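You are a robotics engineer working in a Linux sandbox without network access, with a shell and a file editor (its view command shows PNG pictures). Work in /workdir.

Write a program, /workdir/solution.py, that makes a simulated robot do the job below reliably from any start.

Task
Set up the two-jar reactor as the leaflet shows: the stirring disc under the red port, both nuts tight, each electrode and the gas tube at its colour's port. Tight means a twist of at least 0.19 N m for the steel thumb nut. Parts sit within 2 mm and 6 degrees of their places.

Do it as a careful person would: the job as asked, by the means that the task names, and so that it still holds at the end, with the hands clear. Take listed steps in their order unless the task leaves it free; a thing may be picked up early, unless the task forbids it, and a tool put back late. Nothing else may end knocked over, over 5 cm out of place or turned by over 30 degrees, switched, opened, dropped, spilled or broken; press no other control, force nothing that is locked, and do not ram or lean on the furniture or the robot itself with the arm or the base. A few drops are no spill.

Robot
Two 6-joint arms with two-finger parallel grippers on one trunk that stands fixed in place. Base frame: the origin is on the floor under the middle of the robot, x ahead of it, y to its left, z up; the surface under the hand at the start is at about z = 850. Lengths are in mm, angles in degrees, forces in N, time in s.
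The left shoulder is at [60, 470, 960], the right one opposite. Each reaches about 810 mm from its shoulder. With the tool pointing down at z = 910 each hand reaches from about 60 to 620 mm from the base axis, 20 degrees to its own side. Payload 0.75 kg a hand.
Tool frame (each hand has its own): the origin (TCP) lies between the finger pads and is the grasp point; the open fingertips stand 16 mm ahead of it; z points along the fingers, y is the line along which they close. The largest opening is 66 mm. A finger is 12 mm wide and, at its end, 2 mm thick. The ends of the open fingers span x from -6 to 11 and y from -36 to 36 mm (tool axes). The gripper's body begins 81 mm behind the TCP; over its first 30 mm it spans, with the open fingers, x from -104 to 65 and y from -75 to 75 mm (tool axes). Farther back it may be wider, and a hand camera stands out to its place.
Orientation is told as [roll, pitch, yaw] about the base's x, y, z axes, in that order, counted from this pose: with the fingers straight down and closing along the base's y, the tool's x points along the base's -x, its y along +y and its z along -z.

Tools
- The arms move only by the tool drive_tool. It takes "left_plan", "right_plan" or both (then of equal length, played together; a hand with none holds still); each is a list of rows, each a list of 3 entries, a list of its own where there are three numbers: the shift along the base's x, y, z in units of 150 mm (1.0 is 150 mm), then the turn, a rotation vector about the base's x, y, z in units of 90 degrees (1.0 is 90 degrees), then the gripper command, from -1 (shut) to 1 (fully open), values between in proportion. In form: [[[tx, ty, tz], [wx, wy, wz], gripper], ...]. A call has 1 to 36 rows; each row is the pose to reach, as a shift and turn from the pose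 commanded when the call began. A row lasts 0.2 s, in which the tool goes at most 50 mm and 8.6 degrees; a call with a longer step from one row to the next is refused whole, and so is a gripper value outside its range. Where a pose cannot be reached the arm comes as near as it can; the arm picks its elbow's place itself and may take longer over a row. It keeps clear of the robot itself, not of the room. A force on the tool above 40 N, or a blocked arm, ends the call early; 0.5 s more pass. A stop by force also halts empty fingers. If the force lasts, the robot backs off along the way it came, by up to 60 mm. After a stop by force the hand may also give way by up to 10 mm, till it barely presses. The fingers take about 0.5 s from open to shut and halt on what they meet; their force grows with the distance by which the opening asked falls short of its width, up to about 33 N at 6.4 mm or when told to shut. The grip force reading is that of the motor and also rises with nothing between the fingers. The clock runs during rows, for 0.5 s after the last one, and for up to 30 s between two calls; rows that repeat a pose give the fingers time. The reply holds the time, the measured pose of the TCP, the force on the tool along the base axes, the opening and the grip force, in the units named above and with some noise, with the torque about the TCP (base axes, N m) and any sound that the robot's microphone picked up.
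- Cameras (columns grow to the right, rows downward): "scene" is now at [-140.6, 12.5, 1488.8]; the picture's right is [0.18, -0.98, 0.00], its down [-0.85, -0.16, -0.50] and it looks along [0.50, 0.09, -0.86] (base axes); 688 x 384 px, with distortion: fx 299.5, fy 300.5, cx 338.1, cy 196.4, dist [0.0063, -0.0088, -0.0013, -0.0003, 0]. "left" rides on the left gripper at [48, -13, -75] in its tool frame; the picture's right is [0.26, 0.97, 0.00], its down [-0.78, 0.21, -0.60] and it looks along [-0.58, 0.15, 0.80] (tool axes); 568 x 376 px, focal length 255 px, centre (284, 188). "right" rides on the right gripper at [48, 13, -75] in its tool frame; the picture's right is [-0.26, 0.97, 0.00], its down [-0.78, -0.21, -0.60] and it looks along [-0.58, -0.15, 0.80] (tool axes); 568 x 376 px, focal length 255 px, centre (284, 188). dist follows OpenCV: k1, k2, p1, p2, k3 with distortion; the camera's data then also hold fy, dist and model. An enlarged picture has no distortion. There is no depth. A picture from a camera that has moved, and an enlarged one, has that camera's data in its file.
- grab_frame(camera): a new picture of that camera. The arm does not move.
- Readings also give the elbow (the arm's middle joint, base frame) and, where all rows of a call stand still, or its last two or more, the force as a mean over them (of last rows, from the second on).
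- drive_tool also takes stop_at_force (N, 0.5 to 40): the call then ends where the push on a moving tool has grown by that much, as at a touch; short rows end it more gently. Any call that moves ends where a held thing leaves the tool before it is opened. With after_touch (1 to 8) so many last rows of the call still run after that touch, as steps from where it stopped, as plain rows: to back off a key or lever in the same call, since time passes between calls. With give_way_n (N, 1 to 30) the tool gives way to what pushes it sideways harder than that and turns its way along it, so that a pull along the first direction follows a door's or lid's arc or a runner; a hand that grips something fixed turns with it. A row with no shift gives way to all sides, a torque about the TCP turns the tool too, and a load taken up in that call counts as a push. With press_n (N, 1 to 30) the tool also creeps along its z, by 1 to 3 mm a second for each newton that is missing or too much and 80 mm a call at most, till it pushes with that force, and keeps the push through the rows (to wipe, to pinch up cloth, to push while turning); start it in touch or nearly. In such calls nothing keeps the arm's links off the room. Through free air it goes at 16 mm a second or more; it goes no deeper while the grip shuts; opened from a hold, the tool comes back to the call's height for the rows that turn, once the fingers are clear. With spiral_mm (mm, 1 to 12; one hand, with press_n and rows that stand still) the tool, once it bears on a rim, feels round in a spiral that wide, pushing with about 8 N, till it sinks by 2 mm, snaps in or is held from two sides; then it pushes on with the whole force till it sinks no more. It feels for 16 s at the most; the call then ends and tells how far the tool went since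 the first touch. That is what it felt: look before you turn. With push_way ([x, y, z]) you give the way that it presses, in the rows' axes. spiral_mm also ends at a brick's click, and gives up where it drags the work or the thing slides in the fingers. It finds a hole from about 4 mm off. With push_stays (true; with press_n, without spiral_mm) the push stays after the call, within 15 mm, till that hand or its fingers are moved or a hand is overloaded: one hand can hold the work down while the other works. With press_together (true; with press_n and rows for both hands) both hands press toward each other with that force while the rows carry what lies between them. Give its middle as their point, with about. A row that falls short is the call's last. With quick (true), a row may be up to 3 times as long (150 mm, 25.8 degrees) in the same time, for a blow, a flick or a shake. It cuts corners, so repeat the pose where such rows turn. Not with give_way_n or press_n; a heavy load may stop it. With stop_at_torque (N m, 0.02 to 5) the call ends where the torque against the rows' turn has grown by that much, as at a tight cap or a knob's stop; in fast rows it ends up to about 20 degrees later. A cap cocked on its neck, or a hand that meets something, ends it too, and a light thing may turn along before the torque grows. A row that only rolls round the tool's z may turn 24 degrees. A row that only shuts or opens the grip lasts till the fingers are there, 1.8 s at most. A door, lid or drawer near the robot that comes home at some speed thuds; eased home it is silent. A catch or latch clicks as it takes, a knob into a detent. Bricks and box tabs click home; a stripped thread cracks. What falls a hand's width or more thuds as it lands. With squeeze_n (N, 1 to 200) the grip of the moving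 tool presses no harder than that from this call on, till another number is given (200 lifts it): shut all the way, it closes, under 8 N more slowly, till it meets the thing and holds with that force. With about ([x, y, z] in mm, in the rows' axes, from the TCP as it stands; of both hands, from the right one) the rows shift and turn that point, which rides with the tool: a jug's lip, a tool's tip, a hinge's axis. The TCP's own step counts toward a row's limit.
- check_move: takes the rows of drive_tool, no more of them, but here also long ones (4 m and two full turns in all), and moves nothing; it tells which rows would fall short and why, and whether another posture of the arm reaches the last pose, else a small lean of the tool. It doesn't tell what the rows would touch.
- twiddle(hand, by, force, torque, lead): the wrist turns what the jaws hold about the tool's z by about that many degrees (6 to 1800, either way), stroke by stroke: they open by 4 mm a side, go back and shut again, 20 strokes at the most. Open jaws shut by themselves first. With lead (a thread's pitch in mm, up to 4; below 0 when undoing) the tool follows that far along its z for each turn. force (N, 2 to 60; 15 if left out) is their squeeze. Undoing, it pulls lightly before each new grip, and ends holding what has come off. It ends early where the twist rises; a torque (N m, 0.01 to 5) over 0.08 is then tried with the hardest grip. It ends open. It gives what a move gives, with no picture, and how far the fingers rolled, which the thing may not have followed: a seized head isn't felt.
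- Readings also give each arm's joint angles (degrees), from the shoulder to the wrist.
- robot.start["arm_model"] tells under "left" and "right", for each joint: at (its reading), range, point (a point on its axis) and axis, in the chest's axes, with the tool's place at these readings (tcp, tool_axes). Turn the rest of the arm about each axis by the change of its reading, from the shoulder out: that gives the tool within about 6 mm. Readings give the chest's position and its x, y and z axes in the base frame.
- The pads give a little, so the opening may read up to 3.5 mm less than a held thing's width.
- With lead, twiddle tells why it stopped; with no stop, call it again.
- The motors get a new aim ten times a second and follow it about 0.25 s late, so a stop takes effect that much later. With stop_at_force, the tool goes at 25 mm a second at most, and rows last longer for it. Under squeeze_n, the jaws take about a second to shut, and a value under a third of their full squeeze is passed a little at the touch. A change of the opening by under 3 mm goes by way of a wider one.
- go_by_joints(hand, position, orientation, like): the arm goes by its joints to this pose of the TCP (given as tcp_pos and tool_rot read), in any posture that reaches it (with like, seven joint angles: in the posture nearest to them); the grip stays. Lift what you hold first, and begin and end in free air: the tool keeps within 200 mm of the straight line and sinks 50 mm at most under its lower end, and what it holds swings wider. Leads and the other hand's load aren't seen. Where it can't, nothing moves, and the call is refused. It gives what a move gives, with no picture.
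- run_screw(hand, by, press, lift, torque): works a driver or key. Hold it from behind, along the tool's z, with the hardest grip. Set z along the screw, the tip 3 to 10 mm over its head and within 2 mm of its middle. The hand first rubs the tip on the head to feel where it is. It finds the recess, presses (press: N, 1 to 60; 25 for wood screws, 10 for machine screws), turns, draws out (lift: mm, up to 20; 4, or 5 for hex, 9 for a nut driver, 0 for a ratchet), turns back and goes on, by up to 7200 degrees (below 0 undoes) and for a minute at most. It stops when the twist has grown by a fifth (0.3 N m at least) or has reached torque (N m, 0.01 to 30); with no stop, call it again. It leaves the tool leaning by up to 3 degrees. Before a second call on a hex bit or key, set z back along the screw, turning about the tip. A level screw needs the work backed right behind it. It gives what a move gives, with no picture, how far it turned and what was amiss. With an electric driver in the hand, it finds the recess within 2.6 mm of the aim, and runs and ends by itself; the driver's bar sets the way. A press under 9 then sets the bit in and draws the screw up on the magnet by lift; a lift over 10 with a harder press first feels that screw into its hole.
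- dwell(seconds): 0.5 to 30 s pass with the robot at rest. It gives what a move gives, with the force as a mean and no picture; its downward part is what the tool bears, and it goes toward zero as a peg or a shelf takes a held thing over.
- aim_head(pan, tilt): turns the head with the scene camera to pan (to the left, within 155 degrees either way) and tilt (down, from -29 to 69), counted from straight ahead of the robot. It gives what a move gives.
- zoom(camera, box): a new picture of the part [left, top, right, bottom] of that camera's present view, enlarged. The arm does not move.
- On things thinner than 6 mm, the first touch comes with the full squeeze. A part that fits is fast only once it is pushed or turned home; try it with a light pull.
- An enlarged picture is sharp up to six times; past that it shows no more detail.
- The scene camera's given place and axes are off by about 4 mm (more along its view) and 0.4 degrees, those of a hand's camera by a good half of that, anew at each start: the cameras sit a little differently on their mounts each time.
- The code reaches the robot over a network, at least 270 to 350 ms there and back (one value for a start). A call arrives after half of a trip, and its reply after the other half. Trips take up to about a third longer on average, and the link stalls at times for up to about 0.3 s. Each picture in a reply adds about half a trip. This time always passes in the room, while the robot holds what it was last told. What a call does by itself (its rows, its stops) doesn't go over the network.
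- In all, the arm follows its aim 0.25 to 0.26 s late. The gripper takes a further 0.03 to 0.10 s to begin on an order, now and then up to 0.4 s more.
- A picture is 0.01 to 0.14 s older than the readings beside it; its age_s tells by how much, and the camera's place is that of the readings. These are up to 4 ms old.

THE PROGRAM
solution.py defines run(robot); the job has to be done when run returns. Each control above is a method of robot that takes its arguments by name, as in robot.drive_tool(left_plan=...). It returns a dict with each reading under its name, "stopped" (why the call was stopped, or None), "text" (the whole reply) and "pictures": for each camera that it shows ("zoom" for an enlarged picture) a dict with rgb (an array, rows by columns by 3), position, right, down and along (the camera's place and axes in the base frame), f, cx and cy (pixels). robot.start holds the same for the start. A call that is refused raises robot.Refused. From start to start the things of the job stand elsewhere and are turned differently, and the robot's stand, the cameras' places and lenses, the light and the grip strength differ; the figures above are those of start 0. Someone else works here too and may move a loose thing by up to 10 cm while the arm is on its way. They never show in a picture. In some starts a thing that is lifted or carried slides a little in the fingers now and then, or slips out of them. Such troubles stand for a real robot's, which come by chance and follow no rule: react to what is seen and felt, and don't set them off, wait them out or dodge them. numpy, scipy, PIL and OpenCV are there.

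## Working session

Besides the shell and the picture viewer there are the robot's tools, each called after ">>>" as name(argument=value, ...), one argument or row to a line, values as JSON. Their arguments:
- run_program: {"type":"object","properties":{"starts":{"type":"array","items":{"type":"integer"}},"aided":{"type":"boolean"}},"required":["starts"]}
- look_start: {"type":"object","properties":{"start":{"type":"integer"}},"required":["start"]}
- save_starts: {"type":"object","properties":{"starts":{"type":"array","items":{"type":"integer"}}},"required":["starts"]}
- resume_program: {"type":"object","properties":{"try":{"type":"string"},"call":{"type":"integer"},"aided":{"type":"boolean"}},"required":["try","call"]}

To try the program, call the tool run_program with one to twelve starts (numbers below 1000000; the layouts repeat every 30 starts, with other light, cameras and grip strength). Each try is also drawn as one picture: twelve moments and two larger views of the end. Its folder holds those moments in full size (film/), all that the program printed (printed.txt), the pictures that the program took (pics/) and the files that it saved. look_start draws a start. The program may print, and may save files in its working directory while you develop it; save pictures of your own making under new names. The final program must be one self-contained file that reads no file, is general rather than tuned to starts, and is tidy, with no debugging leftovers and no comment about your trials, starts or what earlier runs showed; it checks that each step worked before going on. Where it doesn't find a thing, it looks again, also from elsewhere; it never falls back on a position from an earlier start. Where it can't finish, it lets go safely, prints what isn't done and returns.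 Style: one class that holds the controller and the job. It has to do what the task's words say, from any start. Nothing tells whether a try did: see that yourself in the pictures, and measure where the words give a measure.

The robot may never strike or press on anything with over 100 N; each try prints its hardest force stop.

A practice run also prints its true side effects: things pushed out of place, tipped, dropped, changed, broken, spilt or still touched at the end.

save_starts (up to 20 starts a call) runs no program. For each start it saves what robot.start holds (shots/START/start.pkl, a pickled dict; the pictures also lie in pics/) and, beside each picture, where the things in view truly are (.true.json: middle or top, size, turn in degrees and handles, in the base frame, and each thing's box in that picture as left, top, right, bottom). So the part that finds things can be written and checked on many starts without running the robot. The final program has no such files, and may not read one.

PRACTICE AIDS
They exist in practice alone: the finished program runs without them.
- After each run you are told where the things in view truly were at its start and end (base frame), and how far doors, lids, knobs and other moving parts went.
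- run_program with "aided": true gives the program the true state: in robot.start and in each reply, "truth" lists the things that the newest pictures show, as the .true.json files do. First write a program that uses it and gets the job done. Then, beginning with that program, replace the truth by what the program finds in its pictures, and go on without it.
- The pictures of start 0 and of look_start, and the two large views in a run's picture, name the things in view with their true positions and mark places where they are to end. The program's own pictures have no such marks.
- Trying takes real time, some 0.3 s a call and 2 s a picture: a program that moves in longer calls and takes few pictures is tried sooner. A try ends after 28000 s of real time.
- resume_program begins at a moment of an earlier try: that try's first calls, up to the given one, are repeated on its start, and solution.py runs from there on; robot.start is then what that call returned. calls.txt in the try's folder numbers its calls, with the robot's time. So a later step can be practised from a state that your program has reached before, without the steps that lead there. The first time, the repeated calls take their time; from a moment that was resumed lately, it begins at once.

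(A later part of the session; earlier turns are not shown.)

View /workdir/pics/m.png

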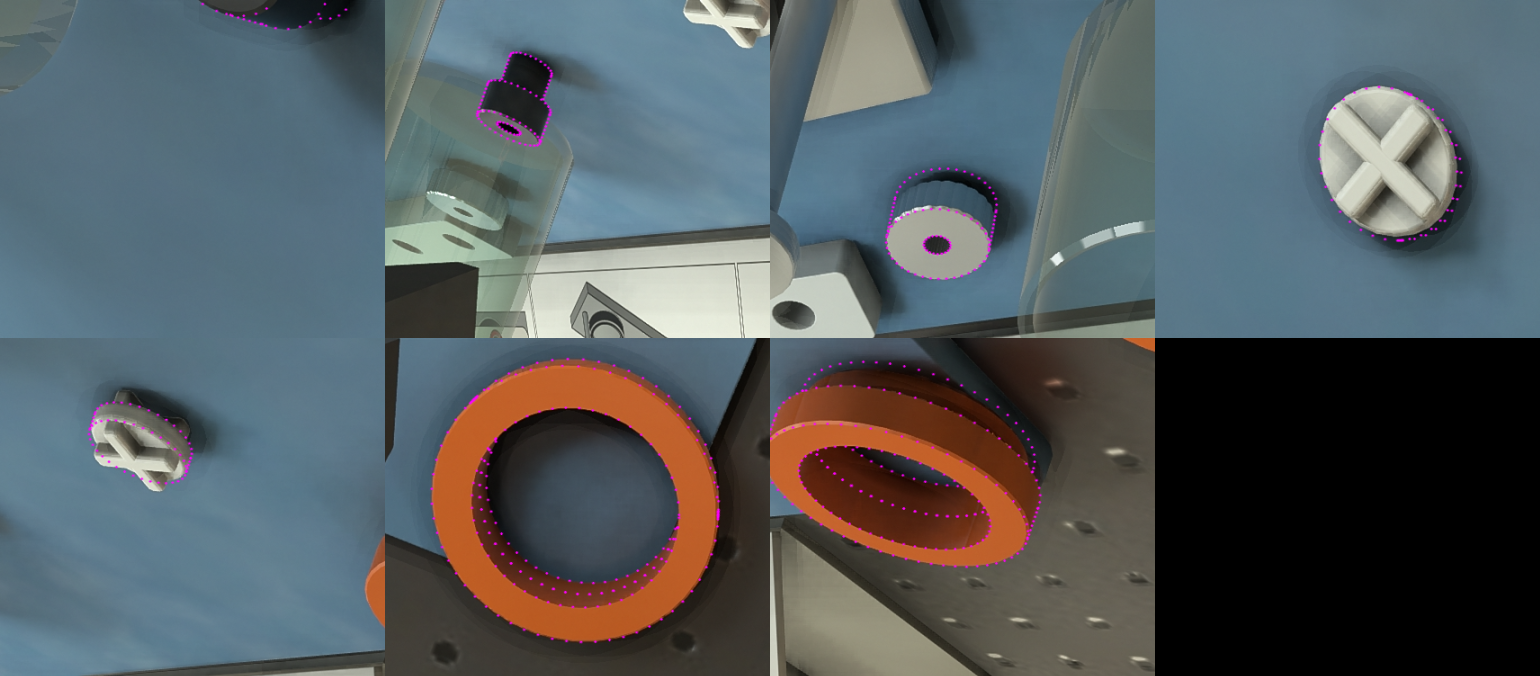

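```bash
cd /workdir && ls -la . src dev && wc -l src/*.py dev/*.py
```

```text
.:
total 40
drwxr-xr-x  8 agent agent 4096 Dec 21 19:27 .
drwxr-xr-x 22 root  root  4096 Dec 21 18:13 ..
drwxr-xr-x  3 agent agent 4096 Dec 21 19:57 dev
drwxr-xr-x  2 agent agent 4096 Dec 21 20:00 pics
drwxr-xr-x 16 agent agent 4096 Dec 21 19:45 runs
drwxr-xr-x 22 agent agent 4096 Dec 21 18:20 shots
-rw-r--r--  1 agent agent 1672 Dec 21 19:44 solution.py
drwxr-xr-x  2 agent agent 4096 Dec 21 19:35 src
drwxr-xr-x  3 agent agent 4096 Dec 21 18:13 start0

dev:
total 1164
drwxr-xr-x 3 agent agent    4096 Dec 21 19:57 .
drwxr-xr-x 8 agent agent    4096 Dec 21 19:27 ..
drwxr-xr-x 2 agent agent    4096 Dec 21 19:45 __pycache__
-rw-r--r-- 1 agent agent     534 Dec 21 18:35 a1.py
-rw-r--r-- 1 agent agent     541 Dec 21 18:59 a2.py
-rw-r--r-- 1 agent agent    2296 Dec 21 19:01 a3.py
-rw-r--r-- 1 agent agent    2536 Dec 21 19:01 a4.py
-rw-r--r-- 1 agent agent    4221 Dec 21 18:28 base.py
-rw-r--r-- 1 agent agent    1896 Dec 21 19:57 dims.py
-rw-r--r-- 1 agent agent    1173 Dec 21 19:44 fake.py
-rw-r--r-- 1 agent agent   49248 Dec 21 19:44 job.py
-rw-r--r-- 1 agent agent    1022 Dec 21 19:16 lay.py
-rw-r--r-- 1 agent agent    2770 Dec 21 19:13 m_finger.py
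-rw-r--r-- 1 agent agent    1516 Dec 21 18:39 m_lid.py
-rw-r--r-- 1 agent agent     828 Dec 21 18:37 m_stand.py
-rw-r--r-- 1 agent agent    1120 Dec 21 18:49 m_world.py
-rw-r--r-- 1 agent agent     563 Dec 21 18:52 m_world2.py
-rw-r--r-- 1 agent agent    1678 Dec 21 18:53 m_world3.py
-rw-r--r-- 1 agent agent     127 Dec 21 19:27 mk.py
-rw-r--r-- 1 agent agent     494 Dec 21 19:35 ov.py
-rw-r--r-- 1 agent agent 1017209 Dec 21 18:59 poses.pkl
-rw-r--r-- 1 agent agent     742 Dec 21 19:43 rv.py
-rw-r--r-- 1 agent agent    4422 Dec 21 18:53 shape.py
-rw-r--r-- 1 agent agent    1136 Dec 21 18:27 sheet.py
-rw-r--r-- 1 agent agent    1671 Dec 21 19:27 t_kin.py
-rw-r--r-- 1 agent agent     884 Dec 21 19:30 t_scene.py
-rw-r--r-- 1 agent agent    6867 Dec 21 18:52 vis.py
-rw-r--r-- 1 agent agent    3566 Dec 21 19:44 wrap.py

src:
total 68
drwxr-xr-x 2 agent agent  4096 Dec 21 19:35 .
drwxr-xr-x 8 agent agent  4096 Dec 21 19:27 ..
-rw-r--r-- 1 agent agent 13854 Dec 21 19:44 a_geometry.py
-rw-r--r-- 1 agent agent  4932 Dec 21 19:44 b_things.py
-rw-r--r-- 1 agent agent  9660 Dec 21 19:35 c_vision.py
-rw-r--r-- 1 agent agent 14214 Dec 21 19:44 d_robot.py
-rw-r--r-- 1 agent agent  6588 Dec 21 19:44 e_handling.py
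   340 src/a_geometry.py
   117 src/b_things.py
   211 src/c_vision.py
   290 src/d_robot.py
   133 src/e_handling.py
     9 dev/a1.py
     7 dev/a2.py
    27 dev/a3.py
    30 dev/a4.py
    80 dev/base.py
    23 dev/dims.py
    18 dev/fake.py
  1091 dev/job.py
    17 dev/lay.py
    43 dev/m_finger.py
    31 dev/m_lid.py
    16 dev/m_stand.py
    21 dev/m_world.py
     9 dev/m_world2.py
    24 dev/m_world3.py
     2 dev/mk.py
     6 dev/ov.py
    13 dev/rv.py
    69 dev/shape.py
    19 dev/sheet.py
    25 dev/t_kin.py
    16 dev/t_scene.py
   121 dev/vis.py
    55 dev/wrap.py
  2863 total
```

```bash
cd /workdir && cat src/a_geometry.py src/b_things.py
```

```text
"""Sets up the two-jar reactor.

Lengths are in mm, poses are 4 x 4 matrices. The work frame has its origin on the mat under the
middle of the stand, x away from the robot, y to the left and z up. The joint readings are off by
some degrees, so each arm is calibrated against the set-up board in every picture that it takes.
"""
from types import SimpleNamespace as Record

import cv2
import numpy as np
from numpy.linalg import inv, norm
from scipy.spatial.transform import Rotation

cv2.setNumThreads(1)

DEG = np.pi / 180
X, Y, Z = 0, 1, 2
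UP = np.array([0., 0., 1.])


# ---------------------------------------------------------------- poses

def shift(x=0., y=0., z=0.):
    T = np.eye(4)
    T[:3, 3] = x, y, z
    return T


def spin(axis, angle):
    """A turn about a coordinate axis; an array of angles gives an array of poses."""
    i, j = (axis + 1) % 3, (axis + 2) % 3
    T = np.tile(np.eye(4), np.shape(angle) + (1, 1))
    T[..., i, i] = T[..., j, j] = np.cos(angle)
    T[..., j, i] = np.sin(angle)
    T[..., i, j] = -np.sin(angle)
    return T


def framed(axes, place):
    T = shift(*place)
    T[:3, :3] = Rotation.from_matrix(axes).as_matrix()
    return T


def gap(goal, pose):
    """The shift and the rotation vector that take pose to goal."""
    turn = Rotation.from_matrix(goal[:3, :3] @ pose[:3, :3].T).as_rotvec()
    return np.r_[goal[:3, 3] - pose[:3, 3], turn]


def nudged(pose, step):
    """The pose after a shift and a turn about its own origin, both in the outer axes."""
    T = shift(*(pose[:3, 3] + step[:3]))
    T[:3, :3] = cv2.Rodrigues(np.array(step[3:], float))[0] @ pose[:3, :3]
    return T


def carry(pose, points):
    return points @ pose[..., :3, :3].swapaxes(-1, -2) + pose[..., None, :3, 3]


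def point(pose, x=0., y=0., z=0.):
    return pose[..., :3, :] @ [x, y, z, 1.]


def unit(v):
    return v / (norm(v, axis=-1, keepdims=True) + 1e-12)


def lean(pose):
    """Degrees between the pose's z and the vertical."""
    return np.arccos(np.clip(pose[..., 2, 2], -1, 1)) / DEG


def spread(shifts, degrees):
    """Covariance of a pose from its standard deviations."""
    return np.diag(np.r_[np.broadcast_to(shifts, 3), np.broadcast_to(degrees, 3) * DEG] ** 2)


def turned_spread(cov, pose):
    """A covariance told in the axes of pose, in the outer axes."""
    R = np.kron(np.eye(2), pose[:3, :3])
    return R @ cov @ R.T


# ---------------------------------------------------------------- solids

def tube(radius, low, high, bore=0., x=0., y=0.):
    return Record(kind='tube', a=np.array([x, y, low], float), b=np.array([x, y, high], float),
                  radius=radius, bore=bore, skins={})


def rod(a, b, radius):
    """A cylinder whose ends show no edge."""
    return Record(kind='rod', a=np.array(a, float), b=np.array(b, float), radius=radius, bore=0.,
                  skins={})


def ring(radius, z, x=0., y=0.):
    """A circle on a level face: a hole's rim or a colour mark."""
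    return Record(kind='ring', a=np.array([x, y, z], float), radius=radius)


def block(low, high, corner=0.):
    return Record(kind='block', a=np.array(low, float), b=np.array(high, float), corner=corner,
                  normals=np.r_[np.eye(3), -np.eye(3)], bounds=np.r_[high, np.negative(low)],
                  skins={})


def wedge(faces):
    """A convex solid given by rows (normal, bound); it only hides what lies behind it."""
    faces = np.array(faces, float)
    return Record(kind='wedge', normals=faces[:, :3], bounds=faces[:, 3])


def wire(a, b):
    return Record(kind='wire', a=np.array(a, float), b=np.array(b, float))


def body(name, solids, pose=None, clear=False):
    return Record(name=name, solids=solids, pose=np.eye(4) if pose is None else pose, clear=clear)


def outline(solids, eye):
    """Points and tangents of the edges and silhouettes of solids, as seen from eye."""
    points, tangents = [], []

    def circle(centre, radius):
        t = np.linspace(0, 2 * np.pi, int(11 * radius ** .5), endpoint=False)
        points.append(centre + radius * np.c_[np.cos(t), np.sin(t), 0 * t])
        tangents.append(np.c_[-np.sin(t), np.cos(t), 0 * t])

    def line(a, b, trim=0.):
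        length = norm(b - a)
        if length > 2 * trim + 1:
            count = int(3 * length ** .5)
            along = trim + (length - 2 * trim) * (np.arange(count)[:, None] + .5) / count
            points.append(a + along * (b - a) / length)
            tangents.append(np.tile((b - a) / length, (count, 1)))

    for s in solids:
        if s.kind == 'ring':
            circle(s.a, s.radius)
        elif s.kind == 'wire':
            line(s.a, s.b)
        elif s.kind == 'block':
            for k in range(3):
                for first in (s.a, s.b):
                    for second in (s.a, s.b):
                        ends = np.array([s.a, s.b])
                        ends[:, k - 1], ends[:, k - 2] = first[k - 1], second[k - 2]
                        line(*ends, s.corner)
        elif s.kind in ('tube', 'rod'):
            if s.kind == 'tube':
                for radius in filter(None, (s.radius, s.bore)):
                    circle(s.a, radius)
                    circle(s.b, radius)
            axis = unit(s.b - s.a)
            side = eye - s.a - (eye - s.a) @ axis * axis
            c = s.radius / (norm(side) + 1e-9)
            if c < 1:
                across = np.cross(axis, unit(side)) * (1 - c * c) ** .5
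                for offset in (c * unit(side) + across, c * unit(side) - across):
                    line(s.a + s.radius * offset, s.b + s.radius * offset)
    return np.vstack(points), np.vstack(tangents)


def hidden(bodies, eye, points):
    """Which points some body hides from eye."""
    covered = np.zeros(len(points), bool)
    for b in bodies:
        if b.clear:
            continue
        back = inv(b.pose)
        start = point(back, *eye)
        rays = carry(back, points) - start
        length = norm(rays, axis=1)
        rays /= length[:, None]
        for s in b.solids:
            if s.kind in ('block', 'wedge'):
                slope = rays @ s.normals.T + 1e-9
                cross = (s.bounds - s.normals @ start) / slope
                enter = np.where(slope < 0, cross, 0).max(1)
                leave = np.where(slope > 0, cross, length[:, None]).min(1)
                covered |= np.minimum(leave, length) - np.maximum(enter, 0) > .4
            elif s.kind in ('tube', 'rod'):
                axis = unit(s.b - s.a)
                height, slope = (start - s.a) @ axis, rays @ axis + 1e-9
                ends = np.sort([-height / slope, (norm(s.b - s.a) - height) / slope], axis=0)
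                enter, leave = np.maximum(ends[0], 0), np.minimum(ends[1], length)
                side, flat = start - s.a - height * axis, rays - slope[:, None] * axis
                A, B = (flat * flat).sum(1) + 1e-12, flat @ side
                radii = np.array([[s.radius - .05], [s.bore + .05]])
                root = np.sqrt(np.maximum(B * B - A * (side @ side - radii ** 2), 0))
                inside = np.minimum((root - B) / A, leave) - np.maximum((-root - B) / A, enter)
                covered |= inside[0] - np.maximum(inside[1], 0) > .4
    return covered


def skin(solids, step):
    """Points on the surfaces of solids, about step apart."""
    def grid(low, high):
        return np.linspace(low, high, int(np.ceil(abs(high - low) / step)) + 1)

    def surface(s):
        if s.kind == 'block':
            lines = list(map(grid, s.a, s.b))
            faces = [lines[:k] + [[s.a[k], s.b[k]]] + lines[k + 1:] for k in range(3)]
            return [np.stack(np.meshgrid(*face), -1).reshape(-1, 3) for face in faces]
        axis = unit(s.b - s.a)
        u = unit(np.cross(axis, [1, .001, 0]))
        t = np.linspace(0, 2 * np.pi, 4 * max(2, int(1.8 * s.radius / step)), endpoint=False)
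        radial = np.cos(t)[:, None] * u + np.sin(t)[:, None] * np.cross(axis, u)
        return ([s.a + h * axis + s.radius * radial for h in grid(0, norm(s.b - s.a))]
                + [end + r * radial for end in (s.a, s.b) for r in grid(s.bore, s.radius)])

    solids = [s for s in solids if s.kind in ('block', 'tube', 'rod')]
    for s in solids:
        if step not in s.skins:
            s.skins[step] = np.vstack(surface(s))
    return np.vstack([s.skins[step] for s in solids])


# ---------------------------------------------------------------- the arm and its hand

SIDES = {'left': 1, 'right': -1}
AXES = (Z, Y, Y, Z, Y, Z)
LINKS = np.array([[0, 0, 0], [59.55, 0, 300], [0, 0, 300], [0, 0, 0], [0, 0, 0], [0, 0, 199.7]])
JOINT_RANGE = np.array([[-120, -95, 32, -160, 14, -165], [120, 64, 170, 160, 120, 165]]) * DEG
DOWN = spin(Y, np.pi)
WIDEST = 66.
FINGER_TIP = 16.
PAD_MIDDLE = 3.7

# An arm's errors: 6 joint offsets, 7 link shifts, the base's and the tool's turn, and a small
# remainder of the pose that holds only near the present posture.
OFFSETS, SHIFTS, BASE_TURN, TOOL_TURN, REMAINDER = (
    slice(0, 6), slice(6, 27), slice(27, 30), slice(30, 33), slice(33, 39))
ERROR_SIZES = np.r_[[3 * DEG] * 6, [10] * 3, [2.5] * 15, [3] * 3, [.4 * DEG] * 3, [.3 * DEG] * 3,
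                    [.4] * 3, [.12 * DEG] * 3]


def forward(joints, errors=np.zeros(39)):
    """The tool's pose from the shoulder, and how it changes with each of the errors."""
    shifts = errors[SHIFTS].reshape(7, 3)
    frames = [nudged(np.eye(4), np.r_[shifts[0], errors[BASE_TURN]])]
    pivots = []
    for axis, angle, link in zip(AXES, joints + errors[OFFSETS], LINKS + shifts[1:]):
        pivots.append((frames[-1][:3, axis], frames[-1][:3, 3]))
        frames.append(frames[-1] @ spin(axis, angle) @ shift(*link))
    tool = frames[-1] @ nudged(np.eye(4), np.r_[0, 0, 0, errors[TOOL_TURN]])
    pivots += [(axis, shifts[0]) for axis in np.eye(3)]
    axes, centres = np.array(pivots).swapaxes(0, 1)
    swings = np.c_[np.cross(axes, tool[:3, 3] - centres), axes].T
    slopes = np.zeros((6, 39))
    slopes[:, OFFSETS], slopes[:, BASE_TURN] = swings[:, :6], swings[:, 6:]
    slopes[:3, SHIFTS] = np.hstack([frame[:3, :3] for frame in frames])
    slopes[3:, TOOL_TURN] = tool[:3, :3]
    slopes[:, REMAINDER] = np.eye(6)
    return nudged(tool, errors[REMAINDER]), slopes


def inverse(tool):
    """Joint angles, elbow up, for tool poses told from the shoulder."""
    upper, fore = norm(LINKS[1]), norm(LINKS[2])
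    bend = np.arctan2(LINKS[1, X], LINKS[1, Z])
    wrist = point(tool, z=-LINKS[5, Z])
    span = norm(wrist, axis=-1)
    waist = np.arctan2(wrist[..., Y], wrist[..., X])
    slant = np.arccos(wrist[..., Z] / span)
    spare = (upper ** 2 - fore ** 2) / span
    shoulder = slant - np.arccos(np.clip((span + spare) / (2 * upper), -1, 1)) - bend
    forearm = slant + np.arccos(np.clip((span - spare) / (2 * fore), -1, 1))
    M = spin(Y, -forearm) @ spin(Z, -waist) @ tool
    return np.stack([waist, shoulder, forearm - shoulder, np.arctan2(M[..., 1, 2], M[..., 0, 2]),
                     lean(M) * DEG, np.arctan2(M[..., 2, 1], -M[..., 2, 0])], -1)


def camera_mount(side):
    axes = np.array([[.256, .9667, 0], [-.7756, .2054, -.5968], [-.577, .1527, .8024]])
    if side < 0:
        axes *= [[-1, 1, -1], [1, -1, 1], [1, -1, 1]]
    return framed(axes.T, (47.6, -12.66 * side, -74.8))


def finger_edges(opening):
    """The sharp edges of the fingertips, in the tool frame."""
    edges = []
    for s in (-1, 1):
        front = np.array([8.56, s * (opening / 2 - .11), 16.])
        back = np.array([-1.17, s * (opening / 2 - .11), 16.1])
        outer = front + [0, s * 2.19, 0]
        inner_way, outer_way = np.array([-.361, s * .1, -1]), np.array([.202, s * .428, -1])
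        edges += [wire(front - [1.5, 0, 0], back + [1.5, 0, 0]),
                  wire(back + 2 * inner_way, back + 55 * inner_way),
                  wire(outer + 2 * outer_way, outer + 28 * outer_way)]
    return edges


def finger_covers(opening):
    """Convex covers of the fingers, a little too large."""
    return [wedge([[0, 0, 1, 16.6], [0, 0, -1, 85], [-1, 0, .37, 7.8], [1, 0, .29, 13.9],
                   [0, -s, -.08, -opening / 2 - .7], [0, s, .47, opening / 2 + 10.4]])
            for s in (-1, 1)]


HAND_BODY = skin([block((-18, -75, -105), (18, 75, -81)), block((-33, -38, -140), (25, 38, -81)),
                  block((45, -23, -92), (65, 23, -70)), block((-104, -21, -135), (-50, 21, -86)),
                  rod((0, 0, -140), (0, 0, -235), 36)], 12)


def hand_points(opening):
    """Points on the hand in the tool frame, and the room that each of them likes to have."""
    points = []
    for back in (0, 3, 6, 10, 14, 19, 25, 32, 40, 50, 62, 75, 88):
        low, high = -1.2 - .37 * min(back, 60), 8.6 + .22 * back + .15 * max(back - 32, 0)
        thick = min(2.2 + .45 * back, 26)
        points += [(x, s * (opening / 2 + y), FINGER_TIP - back) for s in (-1, 1)
                   for x in np.linspace(low, min(high, 28), 5) for y in (.1 * back, thick)]
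    points = np.r_[points, HAND_BODY]
    return points, np.interp(points[:, Z], [-80, FINGER_TIP], [13, 4])


def straight(start, goal):
    """The straight way between two poses, as a function from 0 to 1."""
    step = gap(goal, start)
    return lambda t: nudged(start, t * step)


def stepped(way, pace, least=1):
    """Poses along a way, one for each row, that start and stop gently."""
    marks = [way(t) for t in np.linspace(0, 1, 9)]
    steps = np.array([gap(b, a) for a, b in zip(marks, marks[1:])])
    rows = 8 * max(norm(steps[:, :3], axis=1).max() / pace,
                   norm(steps[:, 3:], axis=1).max() / (6.5 * DEG))
    if rows < .02 and not least:
        return []
    speeds = np.r_[.4, np.ones(int(rows)), .4] if rows > 1 else np.ones(1)
    speeds = np.r_[.4, speeds[1:-1], 1, .4] if speeds.sum() < rows else speeds
    return [way(t) for t in np.cumsum(speeds) / speeds.sum()]


# ---------------------------------------------------------------- the things of the job

MAT_HEIGHT = 856.
TABLE = -6.
MAT = block((-87.5, -390, TABLE), (127.5, 390, 0), 12)
HOLDER_HOLES = [(102, y) for y in (-50, 0, 50)]
RACK_TOP = 77.
BOARD = [MAT, block((88, -70, 0), (116, 70, 12), 3), *[ring(5.5, 12, *at) for at in HOLDER_HOLES],
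         block((20, -386, 72), (110, -144, RACK_TOP), 1)]
RACK_SHADE = [wedge([[1, 0, 0, 110], [-1, 0, 0, -21], [0, 1, 0, -144], [0, -1, 0, 386],
                     [0, 0, 1, 72], [0, 0, -1, 0]])]
LEAFLET = [block((-1, -131, 0), (1, 291, 315))]
LEAFLET_POSE = shift(135) @ spin(Y, 32 * DEG)

WELL_Y, POST_Y, FLOOR, WELL_TOP, POST_TOP, STUD_TOP = 52., 98., 12., 24., 90., 113.
STAND = [block((-37.4, -109.8, 0), (37.4, 109.8, FLOOR), 1)] + [
    solid for s in (-1, 1) for solid in (
        tube(33.9, FLOOR, WELL_TOP, 28.9, y=s * WELL_Y), tube(5, FLOOR, 85, y=s * POST_Y),
        tube(11, 85, POST_TOP, y=s * POST_Y), tube(2.9, POST_TOP, STUD_TOP - 1, y=s * POST_Y))]

PORTS = {'red': (-14, 59), 'green': (14, 59), 'yellow': (-14, -59), 'blue': (14, -59)}
LEG_Y = 39.
LID = [block((-28, -110, 0), (28, 110, 10), 7)]
LID += [ring(r, 10, 0, s * y) for s in (-1, 1) for r, y in ((3.5, POST_Y), (4.5, LEG_Y))]
LID += [ring(r, 10, *at) for at in PORTS.values() for r in (5.7, 11.4)]

ELECTRODE = [tube(3, 0, 72), tube(7, 72, 90), tube(1, 90, 102)]
BRIDGE = [rod((0, -26, 113), (0, 26, 113), 4)] + [
    solid for s in (-1, 1) for solid in (
        tube(4, 0, 62, y=s * LEG_Y), tube(7, 62, 68, y=s * LEG_Y),
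        rod((0, s * LEG_Y, 68), (0, s * LEG_Y, 100), 4))]
SHAPES = {
    'jar': [tube(28.5, 0, 70, 26)],
    'disc': [tube(10, 3, 7)],
    'collar': [tube(25.5, 0, 7, 21), tube(29, 7, 15, 21)],
    'lid': LID,
    'nut': [tube(13, 0, 13), ring(3, 13)],
    'bushing': [tube(5.3, 0, 9), tube(8, 9, 18), ring(3.2, 18)],
    'red': ELECTRODE, 'green': ELECTRODE, 'yellow': ELECTRODE,
    'blue': [tube(3, 0, 70), tube(8, 70, 90), tube(2, 90, 104)],
    'bridge': BRIDGE,
}

# How each part is gripped: its width there, how low on it the fingertips may reach, how far
# behind the tips its middle lies, and how far the tool may lean from the part's axis.
GRIPS = {name: Record(width=w, floor=f, depth=d, lean=l) for names, (w, f, d, l) in {
    ('jar',): (57, 44, 14, 50), ('disc',): (20, 1.2, 4, 50), ('collar',): (58, 8, 4.5, 50),
    ('lid',): (56, 1.5, 5, 40), ('nut',): (26, 2.5, 5.5, 0), ('bushing',): (16, 10.2, 5, 70),
    ('red', 'green', 'yellow'): (14, 74, 8, 70), ('blue',): (16, 73, 8, 70),
    ('bridge',): (8, 105, 8, 50)}.items() for name in names}
LONG_PARTS = ('lid', 'bridge')


def part(name, pose):
    return body(name, SHAPES[name], pose, clear=name == 'jar')


def extent(thing):
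    """Points on a thing, in the work frame."""
    return carry(thing.pose, skin(thing.solids, 8))


def middle(thing):
    points = extent(thing)
    return (points.min(0) + points.max(0)) / 2


def grasp(name, tilt):
    """The tool's pose on a part, leaning by tilt about the line along which the fingers close."""
    g = GRIPS[name]
    height = g.floor + g.depth * np.cos(tilt) + 4.9 * abs(np.sin(tilt))
    across = spin(Z, np.pi / 2 * (name in LONG_PARTS))
    return (shift(z=height) @ across @ spin(Y, -tilt) @ DOWN
            @ shift(-PAD_MIDDLE * (name != 'nut'), 0, g.depth - FINGER_TIP))


# ---------------------------------------------------------------- room to move

CELL, CORNER, CELLS = 1.5, np.array([-450., -780.]), (600, 1040)
MARGINS = np.array([0, 1.5, 3, 4.5, 6, 9, 12, 15, 21])


def cells_of(points):
    """The height map's cells under points, counted row by row."""
    row, column = (np.clip((points[..., k] - CORNER[k]) / CELL, 0, CELLS[k] - 1).astype(int)
                   for k in (X, Y))
    return row * CELLS[Y] + column


def piled(heights, bodies):
    """A height map with the bodies added."""
    heights = heights.copy()
    for b in bodies:
        points = carry(b.pose, skin(b.solids, 1.2))
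        np.maximum.at(heights.ravel(), cells_of(points), points[:, Z].astype(np.float32))
    return heights


def widened(heights):
    """The height map grown sideways by each of the margins."""
    layers = [heights]
    for count, step in enumerate(np.diff(MARGINS / CELL).round().astype(int)):
        form = cv2.MORPH_RECT if count == 1 else cv2.MORPH_ELLIPSE
        layers.append(cv2.dilate(layers[-1], cv2.getStructuringElement(form, (2 * step + 1,) * 2)))
    return [layer.ravel() for layer in layers]


def clearance(terrain, points, below=0.):
    """How far each point, lowered by below, is from the terrain sideways; -1 inside it."""
    cells, heights = cells_of(points), points[..., Z] - below
    near = terrain[-1][cells] >= heights
    cells, heights = cells[near], heights[near]
    room = np.full(near.shape, MARGINS[-1])
    room[near] = np.r_[-1, MARGINS][sum(layer[cells] < heights for layer in terrain)]
    return room
```

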